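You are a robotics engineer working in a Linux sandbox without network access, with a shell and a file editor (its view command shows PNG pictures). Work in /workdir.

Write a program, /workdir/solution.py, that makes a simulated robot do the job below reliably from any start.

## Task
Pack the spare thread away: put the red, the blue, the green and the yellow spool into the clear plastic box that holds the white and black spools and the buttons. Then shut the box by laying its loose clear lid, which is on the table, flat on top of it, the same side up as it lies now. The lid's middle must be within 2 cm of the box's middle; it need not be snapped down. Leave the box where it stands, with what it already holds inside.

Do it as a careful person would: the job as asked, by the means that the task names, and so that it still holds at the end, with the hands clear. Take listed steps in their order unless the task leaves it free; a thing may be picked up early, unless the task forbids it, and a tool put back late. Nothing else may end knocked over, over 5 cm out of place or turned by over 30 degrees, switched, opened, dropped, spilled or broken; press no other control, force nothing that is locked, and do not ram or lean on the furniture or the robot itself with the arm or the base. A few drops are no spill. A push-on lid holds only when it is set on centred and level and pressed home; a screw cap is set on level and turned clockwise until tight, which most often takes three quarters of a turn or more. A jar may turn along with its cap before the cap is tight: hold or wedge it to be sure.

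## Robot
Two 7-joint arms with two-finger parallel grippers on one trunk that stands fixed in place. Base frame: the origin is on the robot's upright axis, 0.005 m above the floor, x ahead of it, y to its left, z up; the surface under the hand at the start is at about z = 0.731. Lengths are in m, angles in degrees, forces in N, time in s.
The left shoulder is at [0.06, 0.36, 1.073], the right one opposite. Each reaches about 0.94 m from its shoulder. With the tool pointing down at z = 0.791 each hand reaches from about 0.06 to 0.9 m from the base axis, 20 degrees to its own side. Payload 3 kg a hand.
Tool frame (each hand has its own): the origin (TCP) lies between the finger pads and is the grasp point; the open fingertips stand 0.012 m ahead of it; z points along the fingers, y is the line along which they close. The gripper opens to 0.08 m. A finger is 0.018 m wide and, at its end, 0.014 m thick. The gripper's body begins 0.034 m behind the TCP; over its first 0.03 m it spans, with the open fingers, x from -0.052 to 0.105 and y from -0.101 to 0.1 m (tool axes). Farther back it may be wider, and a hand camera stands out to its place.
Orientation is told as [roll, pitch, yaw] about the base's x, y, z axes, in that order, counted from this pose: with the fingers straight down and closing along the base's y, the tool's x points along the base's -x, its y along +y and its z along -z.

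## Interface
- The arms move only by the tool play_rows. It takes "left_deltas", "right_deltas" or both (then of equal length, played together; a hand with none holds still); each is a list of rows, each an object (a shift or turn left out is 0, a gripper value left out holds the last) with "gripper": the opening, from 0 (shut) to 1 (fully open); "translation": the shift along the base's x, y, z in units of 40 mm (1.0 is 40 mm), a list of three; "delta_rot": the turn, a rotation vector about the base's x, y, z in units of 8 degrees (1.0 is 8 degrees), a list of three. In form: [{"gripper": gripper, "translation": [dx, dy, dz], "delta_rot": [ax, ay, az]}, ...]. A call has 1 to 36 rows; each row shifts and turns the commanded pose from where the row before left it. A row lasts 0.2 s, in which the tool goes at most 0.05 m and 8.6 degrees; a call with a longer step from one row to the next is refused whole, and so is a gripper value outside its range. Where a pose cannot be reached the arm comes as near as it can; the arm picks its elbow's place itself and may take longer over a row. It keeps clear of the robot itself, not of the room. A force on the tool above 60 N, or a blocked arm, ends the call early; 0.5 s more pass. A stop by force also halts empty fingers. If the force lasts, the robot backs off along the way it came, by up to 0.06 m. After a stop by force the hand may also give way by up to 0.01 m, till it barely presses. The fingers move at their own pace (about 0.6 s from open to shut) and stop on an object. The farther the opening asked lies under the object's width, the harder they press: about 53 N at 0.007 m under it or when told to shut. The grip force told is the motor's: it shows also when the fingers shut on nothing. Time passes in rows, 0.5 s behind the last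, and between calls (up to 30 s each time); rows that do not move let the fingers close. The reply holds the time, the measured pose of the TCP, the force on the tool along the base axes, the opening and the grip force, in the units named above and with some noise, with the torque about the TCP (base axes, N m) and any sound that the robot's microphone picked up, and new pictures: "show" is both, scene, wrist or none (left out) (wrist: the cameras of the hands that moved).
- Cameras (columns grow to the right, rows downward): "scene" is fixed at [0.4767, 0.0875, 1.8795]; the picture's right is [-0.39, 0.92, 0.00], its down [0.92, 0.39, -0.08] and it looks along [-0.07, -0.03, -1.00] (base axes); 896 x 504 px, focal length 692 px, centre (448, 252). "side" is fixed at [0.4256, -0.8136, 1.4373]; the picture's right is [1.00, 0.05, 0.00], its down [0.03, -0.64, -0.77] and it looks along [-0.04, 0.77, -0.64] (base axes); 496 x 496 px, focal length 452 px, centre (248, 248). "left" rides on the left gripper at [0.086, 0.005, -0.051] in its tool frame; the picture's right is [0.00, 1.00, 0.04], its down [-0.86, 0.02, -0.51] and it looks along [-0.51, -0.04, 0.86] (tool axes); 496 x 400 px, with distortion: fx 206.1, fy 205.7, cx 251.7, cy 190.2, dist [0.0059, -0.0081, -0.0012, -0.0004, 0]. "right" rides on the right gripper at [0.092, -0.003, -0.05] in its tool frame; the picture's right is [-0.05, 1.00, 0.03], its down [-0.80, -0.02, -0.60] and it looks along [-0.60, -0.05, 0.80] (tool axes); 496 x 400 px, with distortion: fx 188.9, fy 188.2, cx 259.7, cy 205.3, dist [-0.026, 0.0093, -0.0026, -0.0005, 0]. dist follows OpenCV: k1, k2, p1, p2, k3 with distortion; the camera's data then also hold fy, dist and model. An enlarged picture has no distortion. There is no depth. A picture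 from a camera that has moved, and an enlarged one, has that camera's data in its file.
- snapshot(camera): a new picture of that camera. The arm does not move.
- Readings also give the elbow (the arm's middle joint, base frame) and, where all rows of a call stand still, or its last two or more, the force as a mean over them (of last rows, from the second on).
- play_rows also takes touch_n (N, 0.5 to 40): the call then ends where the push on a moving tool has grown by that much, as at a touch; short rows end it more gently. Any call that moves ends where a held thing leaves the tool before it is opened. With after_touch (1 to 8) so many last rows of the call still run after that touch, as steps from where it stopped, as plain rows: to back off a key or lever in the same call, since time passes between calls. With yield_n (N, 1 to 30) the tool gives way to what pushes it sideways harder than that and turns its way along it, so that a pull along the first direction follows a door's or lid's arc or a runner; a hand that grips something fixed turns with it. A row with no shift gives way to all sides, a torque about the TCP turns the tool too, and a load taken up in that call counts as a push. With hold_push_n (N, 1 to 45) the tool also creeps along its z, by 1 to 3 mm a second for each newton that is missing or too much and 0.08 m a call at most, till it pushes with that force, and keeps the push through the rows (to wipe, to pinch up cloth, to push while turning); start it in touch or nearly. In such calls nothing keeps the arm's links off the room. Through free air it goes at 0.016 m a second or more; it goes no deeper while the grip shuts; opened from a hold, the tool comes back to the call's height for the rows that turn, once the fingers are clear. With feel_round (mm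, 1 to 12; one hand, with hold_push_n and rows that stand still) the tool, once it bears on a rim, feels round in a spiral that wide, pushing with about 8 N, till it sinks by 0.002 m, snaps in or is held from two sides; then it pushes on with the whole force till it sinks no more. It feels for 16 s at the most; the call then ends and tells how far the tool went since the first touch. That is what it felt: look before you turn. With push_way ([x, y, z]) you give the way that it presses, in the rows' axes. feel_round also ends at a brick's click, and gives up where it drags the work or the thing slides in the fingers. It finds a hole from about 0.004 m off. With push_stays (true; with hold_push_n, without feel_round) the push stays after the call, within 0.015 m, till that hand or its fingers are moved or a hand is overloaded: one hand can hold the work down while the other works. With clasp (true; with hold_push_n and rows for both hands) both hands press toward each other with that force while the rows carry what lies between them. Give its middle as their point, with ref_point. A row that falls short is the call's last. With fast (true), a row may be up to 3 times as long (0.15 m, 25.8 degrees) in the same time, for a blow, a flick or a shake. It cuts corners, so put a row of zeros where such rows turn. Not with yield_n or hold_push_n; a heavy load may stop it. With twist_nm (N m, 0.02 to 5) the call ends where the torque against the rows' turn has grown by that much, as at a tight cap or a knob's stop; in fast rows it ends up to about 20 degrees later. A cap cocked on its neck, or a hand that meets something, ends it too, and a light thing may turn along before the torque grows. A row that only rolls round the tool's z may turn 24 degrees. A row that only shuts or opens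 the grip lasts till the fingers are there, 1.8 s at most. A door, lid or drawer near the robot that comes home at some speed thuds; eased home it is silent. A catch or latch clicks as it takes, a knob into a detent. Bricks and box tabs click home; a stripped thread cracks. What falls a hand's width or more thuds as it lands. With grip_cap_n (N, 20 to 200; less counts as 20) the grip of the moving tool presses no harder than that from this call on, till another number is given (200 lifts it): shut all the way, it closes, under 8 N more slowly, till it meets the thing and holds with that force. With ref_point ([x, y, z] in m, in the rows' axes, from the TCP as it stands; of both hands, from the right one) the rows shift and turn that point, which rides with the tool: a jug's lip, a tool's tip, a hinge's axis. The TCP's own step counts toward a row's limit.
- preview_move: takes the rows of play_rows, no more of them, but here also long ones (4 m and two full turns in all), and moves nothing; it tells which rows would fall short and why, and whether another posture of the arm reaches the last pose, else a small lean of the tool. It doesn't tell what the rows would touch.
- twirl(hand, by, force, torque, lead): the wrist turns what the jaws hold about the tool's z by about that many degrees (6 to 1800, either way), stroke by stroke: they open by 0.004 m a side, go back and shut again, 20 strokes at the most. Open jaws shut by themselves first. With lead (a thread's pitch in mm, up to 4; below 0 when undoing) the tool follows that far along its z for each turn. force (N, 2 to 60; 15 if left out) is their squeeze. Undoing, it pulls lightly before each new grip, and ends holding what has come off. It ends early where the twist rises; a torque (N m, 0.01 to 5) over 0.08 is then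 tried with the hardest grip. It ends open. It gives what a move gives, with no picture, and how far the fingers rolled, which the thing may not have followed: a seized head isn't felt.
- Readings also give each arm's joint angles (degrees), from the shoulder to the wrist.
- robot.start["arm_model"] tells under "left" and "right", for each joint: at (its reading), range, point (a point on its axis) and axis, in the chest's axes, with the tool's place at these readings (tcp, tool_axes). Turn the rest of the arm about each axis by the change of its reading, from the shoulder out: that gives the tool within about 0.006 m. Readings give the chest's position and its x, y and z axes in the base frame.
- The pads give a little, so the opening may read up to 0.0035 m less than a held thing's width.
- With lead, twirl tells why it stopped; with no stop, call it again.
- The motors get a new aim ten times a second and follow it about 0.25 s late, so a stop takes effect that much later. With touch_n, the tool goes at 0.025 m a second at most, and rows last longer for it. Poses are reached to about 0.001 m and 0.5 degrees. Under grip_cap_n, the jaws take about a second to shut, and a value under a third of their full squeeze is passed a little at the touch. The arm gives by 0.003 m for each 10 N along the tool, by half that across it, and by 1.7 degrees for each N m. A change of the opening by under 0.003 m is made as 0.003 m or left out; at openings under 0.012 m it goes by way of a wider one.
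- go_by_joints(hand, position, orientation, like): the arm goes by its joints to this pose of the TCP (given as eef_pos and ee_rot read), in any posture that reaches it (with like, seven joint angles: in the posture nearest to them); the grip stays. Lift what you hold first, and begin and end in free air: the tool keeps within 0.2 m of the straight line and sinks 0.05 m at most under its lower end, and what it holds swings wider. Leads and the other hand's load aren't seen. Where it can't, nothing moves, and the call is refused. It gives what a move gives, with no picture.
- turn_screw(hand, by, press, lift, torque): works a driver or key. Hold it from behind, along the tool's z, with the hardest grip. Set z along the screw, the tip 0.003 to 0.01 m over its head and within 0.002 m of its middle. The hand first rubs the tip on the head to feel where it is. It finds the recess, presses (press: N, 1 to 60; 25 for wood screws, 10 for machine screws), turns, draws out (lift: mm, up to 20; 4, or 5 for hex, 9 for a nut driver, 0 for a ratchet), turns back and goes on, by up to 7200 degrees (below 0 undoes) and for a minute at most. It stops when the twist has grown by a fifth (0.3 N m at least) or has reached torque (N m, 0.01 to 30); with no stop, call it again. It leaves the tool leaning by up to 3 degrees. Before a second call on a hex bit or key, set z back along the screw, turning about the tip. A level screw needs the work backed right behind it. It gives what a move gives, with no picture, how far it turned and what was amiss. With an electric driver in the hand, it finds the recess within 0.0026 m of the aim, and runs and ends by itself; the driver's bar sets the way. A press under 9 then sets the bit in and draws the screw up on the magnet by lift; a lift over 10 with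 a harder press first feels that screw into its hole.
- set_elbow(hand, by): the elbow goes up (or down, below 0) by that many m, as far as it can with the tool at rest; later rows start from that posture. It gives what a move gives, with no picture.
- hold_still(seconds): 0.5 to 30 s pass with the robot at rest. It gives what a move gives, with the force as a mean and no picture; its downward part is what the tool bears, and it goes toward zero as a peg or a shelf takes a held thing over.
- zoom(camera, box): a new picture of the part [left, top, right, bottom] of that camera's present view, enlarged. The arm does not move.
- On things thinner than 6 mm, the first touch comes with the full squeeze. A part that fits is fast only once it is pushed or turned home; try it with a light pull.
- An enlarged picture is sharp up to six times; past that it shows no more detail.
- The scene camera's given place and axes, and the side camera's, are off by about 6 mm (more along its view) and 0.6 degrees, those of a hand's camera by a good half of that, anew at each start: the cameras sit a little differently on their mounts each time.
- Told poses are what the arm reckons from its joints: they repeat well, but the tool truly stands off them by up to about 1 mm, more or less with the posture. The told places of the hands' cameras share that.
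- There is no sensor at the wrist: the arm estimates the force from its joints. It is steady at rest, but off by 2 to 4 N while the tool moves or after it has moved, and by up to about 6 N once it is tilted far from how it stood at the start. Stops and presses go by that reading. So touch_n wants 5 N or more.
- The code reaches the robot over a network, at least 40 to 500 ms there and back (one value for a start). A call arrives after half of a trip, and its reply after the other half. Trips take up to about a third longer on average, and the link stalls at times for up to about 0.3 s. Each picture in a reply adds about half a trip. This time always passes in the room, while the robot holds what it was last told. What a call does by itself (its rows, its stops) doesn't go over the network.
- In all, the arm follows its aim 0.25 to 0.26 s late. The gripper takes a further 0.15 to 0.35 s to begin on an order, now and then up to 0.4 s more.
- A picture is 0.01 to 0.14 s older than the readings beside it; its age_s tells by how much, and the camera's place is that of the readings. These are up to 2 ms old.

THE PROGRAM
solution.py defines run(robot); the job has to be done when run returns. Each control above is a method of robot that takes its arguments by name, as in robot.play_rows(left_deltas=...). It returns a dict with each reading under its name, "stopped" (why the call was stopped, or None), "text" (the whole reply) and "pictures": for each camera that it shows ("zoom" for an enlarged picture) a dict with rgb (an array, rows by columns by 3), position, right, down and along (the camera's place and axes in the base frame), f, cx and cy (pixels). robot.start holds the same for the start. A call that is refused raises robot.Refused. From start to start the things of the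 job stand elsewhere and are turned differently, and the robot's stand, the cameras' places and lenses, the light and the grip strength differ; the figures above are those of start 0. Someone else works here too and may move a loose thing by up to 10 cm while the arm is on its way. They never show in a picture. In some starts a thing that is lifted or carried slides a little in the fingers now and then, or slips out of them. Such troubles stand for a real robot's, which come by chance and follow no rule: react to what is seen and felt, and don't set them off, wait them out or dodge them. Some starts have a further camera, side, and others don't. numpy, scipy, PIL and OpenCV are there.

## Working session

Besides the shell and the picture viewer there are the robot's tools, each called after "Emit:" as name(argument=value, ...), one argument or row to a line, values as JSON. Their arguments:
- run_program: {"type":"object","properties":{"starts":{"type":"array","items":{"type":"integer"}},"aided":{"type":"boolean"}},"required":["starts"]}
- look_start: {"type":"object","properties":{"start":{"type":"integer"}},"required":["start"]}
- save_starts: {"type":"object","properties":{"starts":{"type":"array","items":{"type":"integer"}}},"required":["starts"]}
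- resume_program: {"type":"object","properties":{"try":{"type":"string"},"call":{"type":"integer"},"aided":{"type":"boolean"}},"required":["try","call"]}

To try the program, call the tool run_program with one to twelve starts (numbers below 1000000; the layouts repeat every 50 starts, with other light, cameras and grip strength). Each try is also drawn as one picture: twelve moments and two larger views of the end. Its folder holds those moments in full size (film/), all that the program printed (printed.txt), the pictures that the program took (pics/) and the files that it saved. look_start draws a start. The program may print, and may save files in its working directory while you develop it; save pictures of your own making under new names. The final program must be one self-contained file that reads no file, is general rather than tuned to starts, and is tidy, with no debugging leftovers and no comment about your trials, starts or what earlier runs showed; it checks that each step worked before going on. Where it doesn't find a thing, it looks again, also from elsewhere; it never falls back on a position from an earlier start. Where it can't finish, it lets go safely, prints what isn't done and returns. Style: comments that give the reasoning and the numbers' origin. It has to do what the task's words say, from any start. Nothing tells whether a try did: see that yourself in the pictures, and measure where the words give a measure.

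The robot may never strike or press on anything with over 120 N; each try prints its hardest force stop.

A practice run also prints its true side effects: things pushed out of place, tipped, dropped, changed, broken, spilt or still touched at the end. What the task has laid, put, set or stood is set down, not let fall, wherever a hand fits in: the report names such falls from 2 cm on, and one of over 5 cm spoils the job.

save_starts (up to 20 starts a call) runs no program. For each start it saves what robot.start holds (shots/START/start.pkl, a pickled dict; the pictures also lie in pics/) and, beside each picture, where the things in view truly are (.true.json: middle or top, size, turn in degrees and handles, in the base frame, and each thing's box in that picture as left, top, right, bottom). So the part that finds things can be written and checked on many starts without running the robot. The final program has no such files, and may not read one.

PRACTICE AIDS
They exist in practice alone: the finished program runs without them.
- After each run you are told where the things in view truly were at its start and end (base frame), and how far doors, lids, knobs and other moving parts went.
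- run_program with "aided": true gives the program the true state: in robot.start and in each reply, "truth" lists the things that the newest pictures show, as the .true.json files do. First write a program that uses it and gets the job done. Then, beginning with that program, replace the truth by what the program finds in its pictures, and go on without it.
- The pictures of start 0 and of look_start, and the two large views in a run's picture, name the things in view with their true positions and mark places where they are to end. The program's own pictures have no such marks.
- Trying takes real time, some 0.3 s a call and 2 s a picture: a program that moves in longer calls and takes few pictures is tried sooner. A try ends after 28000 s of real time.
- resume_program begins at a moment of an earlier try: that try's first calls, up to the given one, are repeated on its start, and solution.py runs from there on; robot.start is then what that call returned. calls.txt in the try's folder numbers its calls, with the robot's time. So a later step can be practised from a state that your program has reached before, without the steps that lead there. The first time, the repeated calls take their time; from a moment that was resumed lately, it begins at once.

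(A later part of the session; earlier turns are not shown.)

```bash
cd /workdir && cat build.sh && wc -l src/*.py && cat src/h_job.py
```

```text
#!/bin/bash
# build.sh [dev [hookfile]]
cd /workdir; cat src/*.py > solution.py
if [ "$1" = dev ]; then
  if [ -n "$2" ]; then sed "/#HOOK/r $2" dev.py >> solution.py; else cat dev.py >> solution.py; fi
fi
python -m pyflakes solution.py 2>/dev/null | head; python -c "import solution"
  152 src/a_geom.py
   71 src/b_calib.py
   29 src/c_colour.py
  162 src/d_clear.py
  144 src/e_spools.py
  184 src/f_arms.py
  204 src/g_plan.py
  415 src/h_job.py
 1361 total

# --------------------------------------------------------------------- job

class Job:
    """The job's steps. Each can be begun again after a Trouble, whatever state that left."""

    def __init__(self, robot):
        self.arms = Arms(robot)
        self.room = Room(self.arms.unreached)
        self.survey_x = cycle(WORK_X + np.array([0, 0.12, -0.08]))  # a survey that fails is repeated elsewhere
        self.tried = []  # spools as they were seen before each attempt to take one
        self.held = None  # the hand that has a spool and the pose in which it took it
        self.open_box = None  # the box, its spools and the views of them, as last seen without the lid
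        self.slides = 0  # of the lid on the table
        self.lid_was_lifted = self.lid_slipped = False
        self.doubted_box = None  # the box as it was known when it didn't show under the carried lid

    # ------------------------------------------------------------- looking

    def survey(self):
        """Find the table's height and the cameras' mounting errors from the wood's grain."""
        arms, x = self.arms, next(self.survey_x)
        arms.park(*HANDS)
        places = {hand: np.array([x, 0.31 * SIDE[hand]]) for hand in HANDS}
        scene, guesses = arms.look("scene"), []
        for hand in HANDS:  # from the height at which the hands park, as the table's isn't known yet
            arms.fly(hand, viewing_pose(at_height(places[hand], 0.8), 0.4, 0, 25))
            guesses.append(rough_table_height(scene, arms.look(hand), places[hand]))
        z = max(guesses, key=itemgetter(1))[0]
        if not 0.62 < z < 0.92:  # a work table's height, with twice the stated variation
            raise Trouble("the table top wasn't made out")
        arms.free_air = z + 0.2  # over the box even with a spool in the fingers and a dip of 5 cm on the way
        arms.park(*HANDS)
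        tiles = [arms.look("scene", np.array([x, y, z]), 0.2) for y in (0.36, 0, -0.36)]
        pairs = []
        for hand, own_tiles in zip(HANDS, (tiles[:2], tiles[1:])):
            # Turning the hand between pictures tells a mount's error from an error in the height.
            for yaw, pitch in ((0, 25), (50, 0), (-60, 20), (-125, 0)):
                arms.fly(hand, viewing_pose(at_height(places[hand], z), 0.33, SIDE[hand] * yaw, pitch))
                view = arms.look(hand)
                pairs += [(view, tile, places[hand]) for tile in own_tiles]
            arms.park(hand)
        self.room.table, agreeing = calibrate(pairs, arms.mounts, z)
        if np.reshape(agreeing, (2, -1)).sum(1).min() < 40:  # several ties for each of a hand's six unknowns
            for mount in arms.mounts.values():
                mount[:] = 0
            raise Trouble("the cameras don't agree on the table top")

    def overhead_views(self, hand, target, height, radius, offsets=(-0.045, 0.045)):
        """Pictures from straight above a place. Two that are a little apart have their glare in different spots.
        The camera looks about 30 degrees in from the tool's z, so the hand leans by that much."""
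        self.arms.park(OTHER[hand])
        poses = [camera_at(target + height * UP, tool_axes(yaw, 30)) for yaw in range(0, 360, 15)]
        pose = min(poses, key=lambda pose: awkwardness(hand, pose))
        views = []
        for offset in offsets:
            self.arms.fly(hand, shifted(pose, offset * pose.axes[:, 1]))
            views.append(self.arms.look(hand, target, radius))
        return views

    def lookouts(self, enlarged):
        """Views of the table as (view, middle, reach): the scene camera's first, then the hands'."""
        self.arms.park(*HANDS)
        if enlarged:
            for y in (0.36, 0, -0.36):
                place = np.array([WORK_X, y, self.room.table])
                yield self.arms.look("scene", place, 0.25), place, 0.3
        else:
            yield self.arms.look("scene"), (WORK_X, 0), (0.34, 0.75)
        for y in (0.4, 0.13, -0.13, -0.4):
            place = np.array([WORK_X, y, self.room.table])
            yield self.overhead_views("left" if y > 0 else "right", place, 0.42, 0.3, [0])[0], place, 0.33

    def box_views(self, box):
        return self.overhead_views("left", at_height(box.centre, box.top), 0.28, 0.18)

    def inspect_box(self, guess):
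        """Measure the box and what it holds from above. Tells whether it is there, with spools in it."""
        room = self.room
        views = self.box_views(guess)
        box = clear_thing_near(guess, views, BOX_LENGTHS)
        if box is None:
            return False
        floor, height = room.table + BOX_FLOOR, room.spool_height or SPOOL_HEIGHT * box.size
        grid, carried = Grid(box.centre, 0.16, 0.001), [spool.colour for spool in self.tried]
        first, second = (spools_in(view, grid, floor, height, carried) for view in views)
        inside = []
        for spool in sorted(first + second + dark_spools(views, grid, floor + height, SPOOL_RADIUS * height),
                            key=lambda spool: spool.axis is not None):
            twice = any(other.colour == spool.colour if spool.colour else length(other.xy - spool.xy) < 0.015
                        for other in inside)
            if box.distance(spool.xy) < -0.01 and not twice:  # a spool's middle gets no nearer to the wall
                inside.append(spool)
        if not inside:
            return False
        if room.spool_height is None:
            in_first = [spool for spool in first if box.distance(spool.xy) < 0]
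            height = meeting_height(views, in_first, second, floor + height) - floor
        room.box, room.inside, room.spool_height, room.litter = box, inside, height, litter_in(box, views, 0.014)[0]
        self.open_box = box, inside, views
        return True

    def find_box(self):
        for view, middle, reach in self.lookouts(enlarged=False):
            found = clear_candidates(view, Grid(middle, reach, 0.003), BOX, BOX_LENGTHS[1::2], self.room.table)
            if any(self.inspect_box(slab) for slab, dark in found[:3] if dark > SOMETHING_DARK):
                return
        raise Trouble("the box wasn't found")

    def box_in_place(self, camera):
        """Whether a spool that stood in the box shows within half its radius of where it stood."""
        room = self.room
        top = room.table + BOX_FLOOR + room.spool_height
        view = self.arms.look(camera, at_height(room.box.centre, top), 0.13)
        seen = standing_spools(view, Grid(room.box.centre, 0.13, 0.001), top, SPOOL_RADIUS * room.spool_height)
        return any(length(spool.xy - known.xy) < 0.007 for spool in seen for known in room.inside)

    def note_spools(self, view, middle, reach, expected=()):
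        """Bring the list of spools that are still to be packed up to date. Gives those seen."""
        room = self.room
        seen = [spool for spool in spools_in(view, Grid(middle, reach, 0.001), room.table, room.spool_height, expected)
                if spool.colour in room.missing() and room.box.distance(spool.xy) > 0]
        room.outside = [spool for spool in room.outside if not near(spool, seen, 0.03)] + seen
        return seen

    def next_spool(self):
        """A spool to pack. What merely looks like one fails the close look and so goes to the back of the queue."""
        room = self.room

        def attempts(spool):
            return len(near(spool, self.tried, 0.02))

        if not any(spool.axis is None for spool in room.outside):
            for count, lookout in enumerate(self.lookouts(enlarged=True), 1):
                self.note_spools(*lookout)
                # Two views at least, so that a spool's neighbours are known too.
                if count >= 2 and any(attempts(spool) < 2 for spool in room.outside):
                    break
        if not room.outside:
            raise Trouble("no spool was found")
        return min(room.outside, key=lambda spool: (attempts(spool), spool.axis is not None))

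    # -------------------------------------------------------------- spools

    def reach_for(self, spool):
        """Bring open fingers to just over a spool, looking twice on the way down, as it may have been moved."""
        arms, room = self.arms, self.room
        reach = 0.13  # the 10 cm by which it may have been moved, and its own size
        for _ in range(4):
            hand, grip, width = room.best_grip(spool)
            arms.park(OTHER[hand])
            arms.fly(hand, shifted(grip, 0.1 * UP))
            arms.fingers(hand, width + TAKING_PLAY)
            # At the second look the hand's shadow hides part of a lying spool's outline.
            for above, expected in ((0.1, []), (0.04, [] if spool.axis is None else [spool.colour])):
                arms.move({hand: shifted(grip, above * UP)}, step=0.02)
                middle = at_height(spool.xy, room.table + room.spool_height / 2)
                seen = near(spool, self.note_spools(arms.look(hand, middle, 0.075), middle, reach, expected), reach)
                if not seen:
                    room.blind.append(grip)
                    raise Trouble(f"the {spool.colour} spool isn't where it was seen")
                before, spool = spool, min(seen, key=lambda other: length(other.xy - middle[:2]))
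                if not same_lie(before, spool):
                    break
                grip = shifted(grip, at_height(spool.xy - before.xy, 0.0))
            else:
                arms.move({hand: shifted(grip, 0.035 * UP)})  # the fingertips about 1 cm over its top
                return spool, hand, grip, width
        raise Trouble(f"the {spool.colour} spool doesn't stay in place")

    def set_down(self, hand, pose):
        """Lower a spool till it stands. It may have slid down in the fingers, so the last 20 mm are felt."""
        arms = self.arms
        arms.lower({hand: shifted(pose, 0.02 * UP)})
        arms.feel(hand, shifted(pose, -0.003 * UP))
        arms.fingers(hand, arms.gap(hand) + RELEASE_PLAY)
        self.held = None
        arms.move({hand: shifted(arms.aim[hand], 0.04 * UP)}, step=0.008)

    def put_back(self):
        """A spool that is still in the fingers after a failed step goes back to where it came from."""
        if self.held:
            hand, grip = self.held
            self.arms.rest()  # empty fingers need time to shut
            if self.arms.gap(hand) > SPOOL_RADIUS * self.room.spool_height:
                self.arms.park(OTHER[hand])
                self.arms.fly(hand, shifted(grip, 0.1 * UP))
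                self.set_down(hand, grip)
            self.held = None

    def pack(self, spool):
        arms, room = self.arms, self.room
        self.tried.append(spool)
        spool, hand, grip, width = self.reach_for(spool)
        radius = room.spool_height * (SPOOL_RADIUS if spool.axis is None else 0.53)  # lying: about half its diagonal
        if arms.feel(hand, grip) > 0.007:
            raise Trouble(f"the fingers met something on their way to the {spool.colour} spool")
        arms.move({hand: grip})
        arms.fingers(hand, 0)
        if abs(arms.gap(hand) - width) > 0.007:  # twice what the pads give
            arms.fingers(hand, max(arms.gap(hand), width) + 0.015)
            raise Trouble(f"the grip missed the {spool.colour} spool")
        self.held = hand, grip
        spot = room.best_spot(hand, grip, radius, width + RELEASE_PLAY)
        carry = grip.place[2] + room.box.top - room.table + 0.02  # the spool's foot 2 cm over the rim
        arms.move({hand: at_level(grip, carry)}, step=0.02)
        arms.move({hand: at_level(spot, carry)})
        if not self.box_in_place(hand):
            self.find_box()
            spot = room.best_spot(hand, grip, radius, width + RELEASE_PLAY)
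            arms.park(OTHER[hand])
            arms.fly(hand, at_level(spot, carry))
        if arms.gap(hand) < width / 2:
            raise Trouble(f"the {spool.colour} spool slipped out")
        self.set_down(hand, spot)

    def pack_spools(self):
        room = self.room
        self.put_back()
        room.outside = []
        self.find_box()
        while room.missing():
            missing = len(room.missing())
            spool = self.next_spool()
            self.pack(spool)
            if not self.inspect_box(room.box) or len(room.missing()) >= missing:
                raise Trouble(f"the {spool.colour} spool doesn't show in the box")
            room.outside = [other for other in room.outside if other.colour in room.missing()]

    # ----------------------------------------------------------------- lid

    def find_lid(self):
        """The lid on the table, with its side 0 to the left."""
        room, size = self.room, LID_TO_BOX * self.room.box.size
        for view, middle, reach in self.lookouts(enlarged=False):
            found = clear_candidates(view, Grid(middle, reach, 0.003), LID, [size], room.table)
            found.sort(key=lambda candidate: candidate[1] > SOMETHING_DARK)
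            for guess in [slab for slab, _ in found if room.box.distance(slab.centre) > 0.04][:3]:
                hand = "left" if guess.centre[1] > 0 else "right"
                views = self.overhead_views(hand, at_height(guess.centre, guess.top), 0.3, 0.18)
                lid = clear_thing_near(guess, views, size + 0.003 * np.arange(-2, 3))
                # A tray may have the same outline, but isn't bare. The margin leaves out what overhangs the table.
                if lid and litter_in(lid, views, 0.035)[1] < 0.25:
                    return lid.moved(lid.centre, lid.yaw % 180)
                if self.lid_slipped and room.crowds_box(guess) and litter_in(guess, views, 0.035)[1] < 0.05:
                    return guess  # it leans on the box, so the close views don't agree on its outline
        raise Trouble("the lid wasn't found")

    def touch_table(self, hand, pose):
        """Feel for the table beside the thin lid. Gives the shift with which the fingertips just graze it."""
        arms = self.arms
        heel = max(-0.018 * pose.axes[2, 0], 0)  # leaning out, a finger touches with its outer edge first
        pose = shifted(pose, heel * UP)
        arms.lower({hand: shifted(pose, 0.013 * UP)})  # still 4 mm higher than the lid
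        above = arms.feel(hand, shifted(pose, -0.004 * UP), step=0.0005) - 0.004  # slowly, as nothing cushions it
        if above > 0.004:  # about half the lid's thickness
            raise Trouble("a finger came down on the lid or on something else")
        if above < -0.003:  # no touch: the fingers are beyond the table's edge and have to pass over it
            above = 0.001
        arms.move({hand: shifted(pose, above * UP)})
        return (heel + above) * UP

    def approach_lid(self, hand, pose):
        """Bring one open hand to where a slide of the lid begins."""
        if self.slides >= 6:  # two or three make room; if twice as many don't, more may do harm
            raise Trouble("sliding doesn't bring the lid where both hands get at it")
        self.arms.park(OTHER[hand])
        self.arms.fingers(hand, OPEN)
        self.arms.fly(hand, pose)
        self.slides += 1

    def push_lid(self, hand, begin, end):
        """Push its edge with the fingertips 1 mm over the table, and back off so as not to lift it on the way up."""
        self.approach_lid(hand, shifted(begin, 0.055 * UP))
        level = self.touch_table(hand, begin) + 0.001 * UP
        back = 0.012 * (begin.place - end.place) / length(begin.place - end.place)
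        for pose in (begin, end, shifted(end, back)):
            self.arms.move({hand: shifted(pose, level)}, step=0.006)

    def drag_lid(self, hand, pose, way):
        """The pads grip the lid better than the table does. Keeping the push up, they follow a leaning lid down."""
        arms = self.arms
        self.approach_lid(hand, at_level(pose, self.room.box.top + 0.05))
        arms.feel(hand, shifted(pose, -0.003 * UP))
        arms.move({hand: shifted(arms.aim[hand], way)}, step=0.002, hold_push_n=8)  # twice the estimate's error
        arms.aim[hand] = arms.pose(hand)

    def reach_round(self, lid):
        """Set both hands down beside the lid, looking twice on the way, as it may have been moved.
        Gives each hand's shift from the level of the lid's foot to the one at which it can close in."""
        arms, box, far = self.arms, self.room.box, is_far(lid)
        beside = clasp_poses(lid, far)
        arms.park("left")  # it may have to reach over the right hand, so it comes second
        for hand in reversed(HANDS):
            arms.fingers(hand, 0 if far and hand == "left" else OPEN)
            arms.fly(hand, shifted(beside[hand], 0.19 * UP))
        if lid.foot > box.foot:
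            # It lies askew on the box. A hand has to stay over the rim, but an end that sticks out hangs lower.
            level = {hand: UP * (0.003 if box.distance(pose.place[:2]) < 0.02 else -0.003)
                     for hand, pose in clasp_poses(lid, far, 0).items()}
            arms.lower({hand: shifted(pose, level[hand]) for hand, pose in beside.items()})
            return level
        for above in (0.14, 0.085 if far else 0.055):  # leaning out takes the left camera 3 cm lower
            arms.move({hand: shifted(pose, above * UP) for hand, pose in beside.items()}, step=0.02)
            seen = lid_around(lid, [arms.look(hand, at_height(lid.centre, lid.top), 0.17) for hand in HANDS])
            if not (seen and seen.is_at(lid, 0.009)):  # that leaves the fingers 5 mm
                raise Trouble("the lid isn't where it was seen")
        return {hand: self.touch_table(hand, pose) for hand, pose in beside.items()}

    def squeeze(self, lid, idle):
        """The force with which the hands press the lid between them."""
        push = {hand: (self.arms.force(hand) - idle[hand])[:2] @ turn2(lid.yaw)[:, 0] for hand in HANDS}
        return (push["left"] - push["right"]) / 2

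    def check_box_under_lid(self):
        """The arms hide much of the box now. If the same doubt has proved wrong before, that was the reason."""
        box = self.room.box
        if not any(self.box_in_place(camera) for camera in self.arms.mounts):
            doubted, self.doubted_box = self.doubted_box, box
            if doubted is None or length(doubted.centre - box.centre) > 0.005:
                raise Trouble("the box doesn't show under the lid")

    def carry_lid(self, lid, level):
        """Clasp the lid between the hands that are beside it, and bring it down on the box."""
        arms, room = self.arms, self.room
        arms.rest()
        idle = {hand: arms.force(hand) for hand in HANDS}

        def hold(at, out, step):
            poses = clasp_poses(at, is_far(lid), out)
            arms.move({hand: shifted(poses[hand], level[hand]) for hand in HANDS}, step, 2)

        # The arms give by 1.5 mm for each 10 N, and the wrists by about as much again.
        for out in np.arange(-0.004, -0.0095, -0.001):
            hold(lid, out, 0.002)
            if self.squeeze(lid, idle) > CLASP_FORCE:
                break
        else:
            raise Trouble("the lid isn't between the hands")
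        self.lid_was_lifted = True
        passed = [lid]
        try:
            for at in room.lid_path(lid):
                hold(at, out, 0.007)  # slowly, so that the arms stay in step
                passed.append(at)
                if self.squeeze(at, idle) < 0.4 * CLASP_FORCE:
                    raise Trouble("the lid slipped")
            self.check_box_under_lid()
        except Trouble:
            if self.squeeze(passed[-1], idle) > 4:  # over the estimate's error, so still held: back the way it came
                for at in reversed(passed):
                    hold(at, out, 0.005)
            raise
        # The two arms don't give alike under the squeeze, so go by where they are.
        astray = np.mean([arms.pose(hand).place - arms.aim[hand].place for hand in HANDS], 0)
        for above in (0.008, -0.002):  # till the skirt has gone 2 mm over the rim, or rests on it
            hold(passed[-1].moved(passed[-1].centre - astray[:2], foot=room.box.top + above), out, 0.002)

    def lay_lid(self, lid):
        level = self.reach_round(lid)
        try:
            self.carry_lid(lid, level)
        finally:  # whatever happened, the hands part about as far as they closed in, so that they rise empty
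            self.arms.move({hand: shifted(pose, 0.022 * at_height(pose.axes[:, 0], 0.0))
                            for hand, pose in self.arms.aim.items()}, step=0.002)

    def lid_on_box(self):
        """The lid if it lies on the box in any way, else None. It may have nudged the box, so the box is followed."""
        room, (box, inside, before) = self.room, self.open_box
        views = self.box_views(box)
        shift = drift(inside, room.table + BOX_FLOOR + room.spool_height, before, views)
        room.box, room.inside = box.moved(box.centre + shift), [spool._replace(xy=spool.xy + shift) for spool in inside]
        return lid_around(Slab(LID, room.box.centre, box.yaw, LID_TO_BOX * box.size, box.top - 0.002), views, before)

    def close_box(self):
        """Look, take the next step that the lid needs, and look again."""
        room = self.room
        for _ in range(9):  # enough for all slides, the laying, a correction and the last look
            if self.lid_was_lifted:
                lid = self.lid_on_box()
                if lid and lid.is_at(room.box, 0.011):  # leaves room for the measuring error within the task's 2 cm
                    return
                if lid:
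                    self.lay_lid(lid.moved(lid.centre, lid.yaw % 180))
                    continue
                self.pack_spools()  # the lid didn't get there, so make sure of the box and what it holds
                self.lid_was_lifted, self.lid_slipped = False, True
            lid = self.find_lid()
            if room.crowds_box(lid):
                self.drag_lid(*room.best_drag(lid))
            elif push := room.best_push(lid):
                self.push_lid(*push)
            else:
                self.lay_lid(lid)
        raise Trouble("the lid doesn't go where it should")


def run(robot):
    job = Job(robot)

    def attempt(step, times):
        for _ in range(times):
            try:
                step()
                return True
            except (Trouble, robot.Refused) as trouble:
                print("Looking again:", trouble)
        return False

    if not (attempt(job.survey, 3) and attempt(job.pack_spools, 3 * len(THREADS))):
        print(f"Not done: these spools aren't in the box: {', '.join(job.room.missing())}. The box is still open.")
    elif not attempt(job.close_box, 8):
        print("Not done: the spools are in the box, but the lid doesn't lie on it as it should.")
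    attempt(job.put_back, 2)
    attempt(lambda: job.arms.park(*HANDS), 2)
```

```bash
cd /workdir && cat src/f_arms.py src/g_plan.py
```

```text
# -------------------------------------------------------------------- arms

Pose = namedtuple("Pose", "place axes")


class Trouble(Exception):
    """A step didn't work. The job looks again and makes a new attempt."""


def shifted(pose, by):
    return Pose(pose.place + by, pose.axes)


def at_level(pose, z):
    return Pose(at_height(pose.place, z), pose.axes)


def yaw_of(pose):
    return np.degrees(np.arctan2(-pose.axes[0, 1], pose.axes[1, 1]))


def camera_at(place, axes):
    return Pose(place - axes @ CAMERA_ON_TOOL, axes)


def viewing_pose(target, height, yaw, pitch):
    """The hand's pose that aims its camera at a target from `height` above.
    The fingers leave its view free round a line 18 degrees in from the tool's z."""
    back = turn("z", yaw) @ [-height * np.tan(np.radians(18 - pitch)), 0, height]
    return camera_at(target + back, tool_axes(yaw, pitch))


def posture(hand, pose):
    """The distance from shoulder to wrist and the last joint's angle that a pose takes.
    By the arm model the wrist is 0.207 m behind the TCP and 0.088 m beside the tool's axis."""
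    x, y, z = (pose.place - SHOULDER[hand]) @ pose.axes
    roll = (SIDE[hand] * np.degrees(np.arctan2(-y, -x)) + 225) % 360 - 225
    return np.hypot(z - 0.207, np.hypot(x, y) - 0.088), roll


def strain(hand, pose):
    """How far a pose is out of easy reach, in metres; a degree counts as a millimetre. By the arm model the
    wrist gets 0.21 to 0.72 m from the shoulder, and the last joint turns 164 degrees either side of -45.
    The hand also has to pass the other shoulder; each of the two takes about 0.13 m."""
    stretch, roll = posture(hand, pose)
    crowding = 0.26 - length((pose.place - SHOULDER[OTHER[hand]])[:2])
    return max(0, 0.23 - stretch, stretch - EASY_REACH, crowding) + max(0, abs(roll + 45) - 140) / 1000


def awkwardness(hand, pose):
    """From 0 in the middle of the arm's range to about 1 at its ends."""
    stretch, roll = posture(hand, pose)
    return ((stretch - 0.47) / 0.23) ** 2 + ((roll + 45) / 140) ** 2


class Arms:
    """Moves and pictures. Rows count from the commanded pose, so that pose is kept here as `aim`."""

    def __init__(self, robot):
        self.robot, self.state = robot, robot.start
        self.aim = {hand: self.pose(hand) for hand in HANDS}
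        self.first_pose = dict(self.aim)
        self.mounts = {camera: np.zeros(6) for camera in ("scene",) + HANDS}
        self.free_air = 0.0  # the level above which the hands meet nothing; set once the table is known
        self.unreached = []  # (hand, pose) that the robot couldn't take

    def pose(self, hand):
        return Pose(np.array(self.state[hand + "_eef_pos"]), turn("xyz", self.state[hand + "_ee_rot"]) @ DOWN)

    def force(self, hand):
        return np.array(self.state[hand + "_force"])

    def gap(self, hand):
        return self.state[hand + "_finger_gap"]

    def rest(self):
        self.state = self.robot.hold_still(seconds=0.5)

    def fingers(self, hand, opening):
        """A jolt as the fingers meet something may halt them, and then the order is given once more."""
        rows = {hand + "_deltas": [{"gripper": float(min(1, opening / OPEN))}]}
        for _ in range(2):
            self.state = self.robot.play_rows(**rows, grip_cap_n=GRIP_FORCE)
            if not self.state["stopped"]:
                break
            self.aim[hand] = self.pose(hand)

    def play(self, goals, step, angle, **options):
        """Go straight to the goals by at most `step` metres and `angle` degrees a row. Tells whether it got there."""
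        ways = {hand: (goal.place - self.aim[hand].place,
                       Rotation.from_matrix(goal.axes @ self.aim[hand].axes.T).as_rotvec(degrees=True))
                for hand, goal in goals.items()}
        count = 1 + int(max(max(length(shift) / step, length(spin) / angle) for shift, spin in ways.values()))
        # Rows are in units of 40 mm and 8 degrees, and a call takes 36 of them.
        row = {hand: {"translation": (shift / count / 0.04).tolist(), "delta_rot": (spin / count / 8).tolist()}
               for hand, (shift, spin) in ways.items()}
        for done in range(0, count, 36):
            rows = {hand + "_deltas": [row[hand]] * min(36, count - done) for hand in goals}
            self.state = self.robot.play_rows(**rows, **options)
            short = [(hand, goal) for hand, goal in goals.items() if f"{hand} hand out of reach" in self.state["text"]]
            self.unreached += short
            if self.state["stopped"] or short:
                self.aim.update({hand: self.pose(hand) for hand in goals})
                if short:
                    raise Trouble("a pose was out of reach")
                return False
        self.aim.update(goals)
        return True

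    def move(self, goals, step=0.03, angle=7, **options):
        if not self.play(goals, step, angle, **options):
            raise Trouble(f"a move was stopped: {self.state['stopped']}")

    def lower(self, goals):
        """Go down among things. No touch is expected, so twice the force estimate's worst error ends the step."""
        self.move(goals, step=0.004, touch_n=12)

    def feel(self, hand, goal, step=0.001):
        """Creep down to the goal or to a touch, and tell how far over the goal it ended. 6 N is just over the force
        estimate's error, so a stop that comes far too early may be noise, and it goes on once more."""
        for _ in range(2):
            if self.play({hand: goal}, step, 2, touch_n=6) or self.pose(hand).place[2] < goal.place[2] + 0.007:
                break
        return self.pose(hand).place[2] - goal.place[2]

    def rise(self):
        """Both hands go up together: when they have held the lid, one forearm may be over the other hand."""
        low = {hand: at_level(pose, self.free_air) for hand, pose in self.aim.items()
               if pose.place[2] < self.free_air - 0.01}
        if low:
            self.move(low)

    def fly(self, hand, goal):
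        """Up, across and down. Going by joints puts the elbow up again, from where long rows let it drift."""
        if length(goal.place - self.aim[hand].place) < 0.001 and np.allclose(goal.axes, self.aim[hand].axes):
            return
        self.rise()
        above = at_level(goal, max(goal.place[2], self.free_air))
        x, y, _ = above.place - SHOULDER[hand]
        elbow_up = [-SIDE[hand] * np.degrees(np.arctan2(y, x)), 10, 0, 130, 0, 45, posture(hand, above)[1]]
        for _ in range(2):  # the robot's search for a way doesn't always find one at once
            try:
                self.state = self.robot.go_by_joints(
                    hand=hand, position=above.place.tolist(), like=[float(angle) for angle in elbow_up],
                    orientation=Rotation.from_matrix(above.axes @ DOWN).as_euler("xyz", degrees=True).tolist())
                break
            except self.robot.Refused as refusal:
                reason = str(refusal)
        else:
            self.unreached.append((hand, goal))
            raise Trouble(f"the {hand} arm can't get there ({reason})")
        self.aim[hand] = self.pose(hand) if self.state["stopped"] else above
        if self.state["stopped"]:
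            raise Trouble(f"a move was stopped: {self.state['stopped']}")
        if above.place[2] > goal.place[2]:
            self.move({hand: goal})

    def park(self, *hands):
        """Beside the trunk: out of the scene camera's way and the other arm's."""
        parked = {hand: Pose(np.array([0.22, SIDE[hand] * 0.68, 1.15]), DOWN) for hand in HANDS}
        for hand in hands:
            try:
                self.fly(hand, parked[hand])
            except Trouble:  # the other arm may have to make way first
                self.fly(OTHER[hand], parked[OTHER[hand]])
                self.fly(hand, parked[hand])

    def look(self, camera, centre=None, radius=None):
        """A new picture, enlarged round a level circle if one is given. Zoom's pictures have no distortion."""
        first = self.robot.start["pictures"][camera]
        size = np.array(first["rgb"].shape[1::-1])
        box = np.r_[0, 0, size]
        if camera in HANDS:
            self.rest()  # a picture is a little older than the pose told with it
        if centre is not None:
            circle = centre + at_height(radius * ring(16), 0.0)
            if camera in HANDS:  # the camera's data are those of the first picture, so carry the circle back there
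                now, then = self.pose(camera), self.first_pose[camera]
                circle = (circle - now.place) @ now.axes @ then.axes.T + then.place
            pixels = View(first, self.mounts[camera]).pixel(circle)
            box = np.r_[np.clip(pixels.min(0), 0, size - 40), np.clip(pixels.max(0), 40, size)]
        return View(self.robot.zoom(camera=camera, box=[int(v) for v in box])["pictures"]["zoom"], self.mounts[camera])


# ---------------------------------------------------------------- planning
# Choices are weighed in metres of room or reach. Comfort gets a weight of a millimetre or two, to settle ties.

# The underside of the gripper's body and of its camera, in the tool frame, from the robot's description and its looks.
# The camera is a tilted cube of 25 mm on a bracket, and its seat varies by 7 mm.
BODY_POINTS = np.array(
    [(x, y, -0.034) for x in np.linspace(-0.05, 0.03, 5) for y in np.linspace(-0.1, 0.1, 11)]
    + [(x, y, z) for x, z in ((0.075, -0.055), (0.1, -0.046), (0.115, -0.064)) for y in (-0.02, 0, 0.02)])


def finger_points(opening):
    """The fingers' outline in the tool frame: 14 mm thick at the tips and twice that at the body."""
    return np.array([(x, side * (opening / 2 + share * thick), z)
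                     for z, thick in ((0.012, 0.014), (-0.007, 0.019), (-0.034, 0.028))
                     for x in (-0.01, 0.01) for side in (-1, 1) for share in (0, 0.5, 1)])


def alike(a, b, radians):
    """Whether two poses are over the same spot, to about a hand's thickness, and are turned alike."""
    return length((a.place - b.place)[:2]) < 0.035 and np.allclose(a.axes, b.axes, atol=radians)


def edge_pose(lid, k, out, lean=2):
    """Both open fingertips `out` from side k of the lid and level with its foot, with the camera outward.
    Leaning out a little, the fingers meet the lid low down, with their very tips."""
    direction = lid.yaw + 90 * k
    axes = tool_axes(direction + 180, -lean)
    contact = at_height(lid.centre + turn2(direction)[:, 0] * (lid.half[k % 2] + out), lid.foot)
    return Pose(contact - axes @ [-0.009, 0, 0.012], axes)  # a fingertip's edge, in the tool frame


def stretched_pose(lid, out):
    """The like at side 0 with a corner of the shut fingers, 12 mm short of the lid's rounding. With its camera swung
    away from the box and its wrist toward the shoulder, the left hand gains about 0.1 m. Any more lean would lift
    that corner over half the lid's height or bring the gripper's body down to the table."""
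    axes = turn("z", lid.yaw) @ turn("x", -20) @ turn("y", 8) @ tool_axes(200)
    contact = at_height(lid.centre + turn2(lid.yaw) @ (lid.half + [out, -CORNER * lid.size - 0.012]), lid.foot)
    return Pose(contact - axes @ [-0.009, -0.014, 0.012], axes)


def is_far(lid):
    """Whether the left arm has to stretch for a lid that lies on the right."""
    return posture("left", edge_pose(lid, 0, 0))[0] > EASY_REACH


def clasp_poses(lid, far, out=0.014):
    """The hands at the lid's short sides. They come down 14 mm out, which a look beforehand makes sure is enough."""
    return {"left": stretched_pose(lid, out) if far else edge_pose(lid, 0, out), "right": edge_pose(lid, 2, out)}


class Room:
    """What is known of the table and the things on it, and where the hands fit among them."""

    def __init__(self, unreached):
        self.unreached = unreached
        self.table = self.box = self.spool_height = None
        self.inside, self.outside = [], []  # spools
        self.litter = np.zeros((0, 2))  # points of the box's floor that aren't bare
        self.blind = []  # grips on the way to which the spool didn't show

    def missing(self):
        return [colour for colour in THREADS if not any(spool.colour == colour for spool in self.inside)]

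    def strain(self, hand, pose):
        """The arm model leaves out the robot's own bulk, so poses like those that it couldn't take count as well."""
        failed = sum(alike(pose, other, 0.35) for other_hand, other in self.unreached if other_hand == hand)
        return strain(hand, pose) + 0.03 * failed

    def from_spool(self, spool, xy):
        radius = SPOOL_RADIUS * self.spool_height
        if spool.axis is None:
            return length(xy - spool.xy) - radius
        return rectangle_distance(xy, spool.xy, spool.axis, [self.spool_height / 2, radius])

    def clearance(self, pose, opening, spools=()):
        """The hand's distance from box, spools and table. Heights are the better known, so they count threefold."""
        points = np.r_[BODY_POINTS, finger_points(opening)] @ pose.axes.T + pose.place
        xy, z = points[:, :2], points[:, 2]
        gaps = [np.maximum(self.box.distance(xy), 3 * (z - self.box.top)), 3 * (z[:len(BODY_POINTS)] - self.table)]
        gaps += [np.maximum(self.from_spool(spool, xy), 3 * (z - self.table - self.spool_height)) for spool in spools]
        return min(gap.min() for gap in gaps)

    def grips(self, spool):
        """The ways to take a spool, as (pose, width). The gripper's body, 34 mm behind the TCP, doesn't fit into
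        the box, so a spool is taken high up: then it reaches the floor before the body reaches the rim."""
        radius = SPOOL_RADIUS * self.spool_height
        if spool.axis is None:
            levels = np.maximum(self.box.top - np.array([0.035, 0.030]), self.table + self.spool_height - 0.012)
            return [(Pose(at_height(spool.xy, z), tool_axes(yaw)), 2 * radius)
                    for z in levels for yaw in range(0, 360, 5)]
        # One that has fallen over is taken by its sides or its ends, with the tips 6 mm past its axis.
        turns = [(tool_axes(spool.axis + 90 * k, pitch), k % 2) for k in range(4) for pitch in (0, 20, 35)]
        return [(Pose(at_height(spool.xy, self.table + radius) - 0.006 * axes[:, 2], axes),
                 self.spool_height if by_ends else 2 * radius) for axes, by_ends in turns]

    def best_grip(self, spool):
        """(hand, pose, width): room counts first, up to 12 mm; then an upright, deep and narrow grip in easy reach.
        Where the spool didn't show from one side, the camera goes to another, which has another background."""
        others = [other for other in self.outside if other.colour != spool.colour]
        # Any spot in the box has to be in that hand's reach too, so its middle should be 7 cm short of the limit.
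        beyond = {hand: max(posture(hand, Pose(at_height(self.box.centre, self.box.top), DOWN))[0] - 0.62, 0)
                  for hand in HANDS}

        def merit(hand, pose, width):
            room = min(self.clearance(pose, width + TAKING_PLAY, others), 0.012)
            blind = sum(alike(pose, other, 1.0) for other in self.blind)
            return (room - self.strain(hand, pose) - beyond[hand] - 0.002 * awkwardness(hand, pose) - 0.004 * blind
                    - 0.02 * pose.axes[2, 2] - 0.2 * pose.place[2] - 0.05 * width)

        return max(((hand, *grip) for hand in HANDS for grip in self.grips(spool)), key=lambda choice: merit(*choice))

    def best_spot(self, hand, grip, radius, opening):
        """The pose that sets a held spool down in the box with the most room round it and the opening fingers."""
        spots = Grid(self.box.centre, 0.13, 0.003).xy.reshape(-1, 2)
        spots = spots[self.box.distance(spots) < -radius]
        level = max(grip.place[2] + BOX_FLOOR, self.box.top - 0.031)  # the gripper's body stays 3 mm over the rim
        # The walls and their rounding at the floor take 8 mm all round, and half of that higher up.
        own = np.min([-self.box.distance(spots) - 0.008] + [self.from_spool(s, spots) for s in self.inside], 0) - radius
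        bare = length(spots[:, None] - self.litter).min(1, initial=1) - radius  # the fingers pass over buttons
        standing, points = [spool for spool in self.inside if spool.axis is None], finger_points(opening)
        choices = []
        for degrees in range(-150, 151, 10):
            pose = Pose(at_height(self.box.centre, level), tool_axes(yaw_of(grip) + degrees))
            if abs(posture(hand, pose)[1] - posture(hand, grip)[1]) > 140:
                continue  # the way there would cross the last joint's stop
            xy, tips = spots[:, None] + (points @ pose.axes.T)[:, :2], points[:, 2] > -0.01
            room = np.min([own, -self.box.distance(xy).max(1) - 0.004]
                          + [self.from_spool(spool, xy[:, tips]).min(1) for spool in standing], 0)
            merit = (3 * np.minimum(room, 0.008) + np.minimum(room, bare + 0.003)  # knocking things matters most
                     - 3 * self.strain(hand, pose) - 0.002 * awkwardness(hand, pose) - 1e-5 * abs(degrees))
            choices.append((merit.max(), Pose(at_height(spots[merit.argmax()], level), pose.axes)))
        return max(choices, key=itemgetter(0))[1]

    def fault(self, hand, pose):
        """By how much an open hand lacks 6 mm of room, or reach, there or on its way down past the shoulder."""
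        passing = at_level(pose, max(pose.place[2], SHOULDER[hand][2] - 0.207))
        return max(0.006 - self.clearance(pose, OPEN), 0) + max(self.strain(hand, pose), strain(hand, passing))

    def clasp_fault(self, lid):
        """Four fingertips hold the lid more squarely than three, which is worth a short slide."""
        far = is_far(lid)
        return sum(self.fault(hand, pose) for hand, pose in clasp_poses(lid, far).items()) + 0.006 * far

    def best_push(self, lid):
        """The first push, as (hand, from, to), of the shortest slide to a place where both hands get at the lid.
        None where no slide helps. Sideways the lid only goes away from the robot, as the table ends on its side.
        A push counts as 3 cm of sliding, and a millimetre of lacking room as 2 cm."""
        def push(at, axis, distance):
            if distance == 0:
                return 0, None
            run_up = 0.016  # about as in the clasp
            way = at_height(turn2(lid.yaw)[:, axis], 0.0) * (distance + run_up * np.sign(distance))
            choices = []
            for hand, lean in product(HANDS, (2, -35)):  # leaning over the lid, a hand needs no room beside it
                begin = edge_pose(at, axis + 2 * (distance > 0), run_up, lean)
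                fault = self.fault(hand, begin) + self.fault(hand, shifted(begin, way))
                choices.append((0.03 + abs(distance) + 20 * fault + 0.002 * awkwardness(hand, begin),
                                (hand, begin, shifted(begin, way))))
            return min(choices, key=itemgetter(0))

        along, across = turn2(lid.yaw).T
        plans = []
        for sideways in np.sign(across[0]) * np.arange(7) / 100:
            halfway = lid.moved(lid.centre + sideways * across)
            first = push(lid, 1, sideways)
            for lengthways in np.arange(-16, 21) / 100:
                second = push(halfway, 0, lengthways)
                fault = self.clasp_fault(lid.moved(halfway.centre + lengthways * along))
                # Sideways counts more, because the table's clutter begins there.
                plans.append((first[0] + second[0] + 2 * abs(sideways) + 20 * fault, first[1] or second[1]))
        return min(plans, key=itemgetter(0))[1]

    def crowds_box(self, lid):
        """Whether there is less room between lid and box than two fingers' widths."""
        points = Grid(lid.centre, 0.15, 0.004).xy
        return self.box.distance(points[lid.distance(points) < 0]).min() < 0.036

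    def best_drag(self, lid):
        """(hand, pose, shift) that draws the lid along the table, off the box, with the fingertips on its middle."""
        way = np.array([0.01, np.copysign(0.06, lid.centre[1] - self.box.centre[1]), 0])
        poses = [Pose(at_height(lid.centre, lid.top + 0.012), tool_axes(yaw)) for yaw in range(0, 360, 10)]

        def cost(hand, pose):  # side by side as seen from the box, both fingers touch a lid that leans on it
            in_line = abs((lid.centre - self.box.centre) @ pose.axes[:2, 1])
            return (self.fault(hand, pose) + self.fault(hand, shifted(pose, way)) + 0.05 * in_line
                    + 0.001 * awkwardness(hand, pose))

        return *min(product(HANDS, poses), key=lambda choice: cost(*choice)), way

    def lid_path(self, lid):
        """Twelve stations, 2 cm higher than the rim, from the lid's place to the box's. The lid may turn either way,
        and the way bows out from the robot as far as the right arm needs to pass its own shoulder."""
        def path(degrees, bow):
            return [lid.moved(lid.centre + t * (self.box.centre - lid.centre) + [bow * np.sin(np.pi * t ** 0.6), 0],
                              lid.yaw + t * degrees, self.box.top + 0.02) for t in np.linspace(0, 1, 12)]

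        def cost(degrees, bow):  # going left, the arms swing that way by themselves
            strains = [self.strain(*held) for at in path(degrees, bow) for held in clasp_poses(at, far, 0).items()]
            return 10 * sum(strains) + abs(bow - max(0.45 - lid.centre[0], 0)) + abs(degrees - 25) / 1000

        far, least = is_far(lid), (self.box.yaw - lid.yaw) % 180
        return path(*min(product((least, least - 180), np.arange(0, 0.17, 0.02)), key=lambda choice: cost(*choice)))
```

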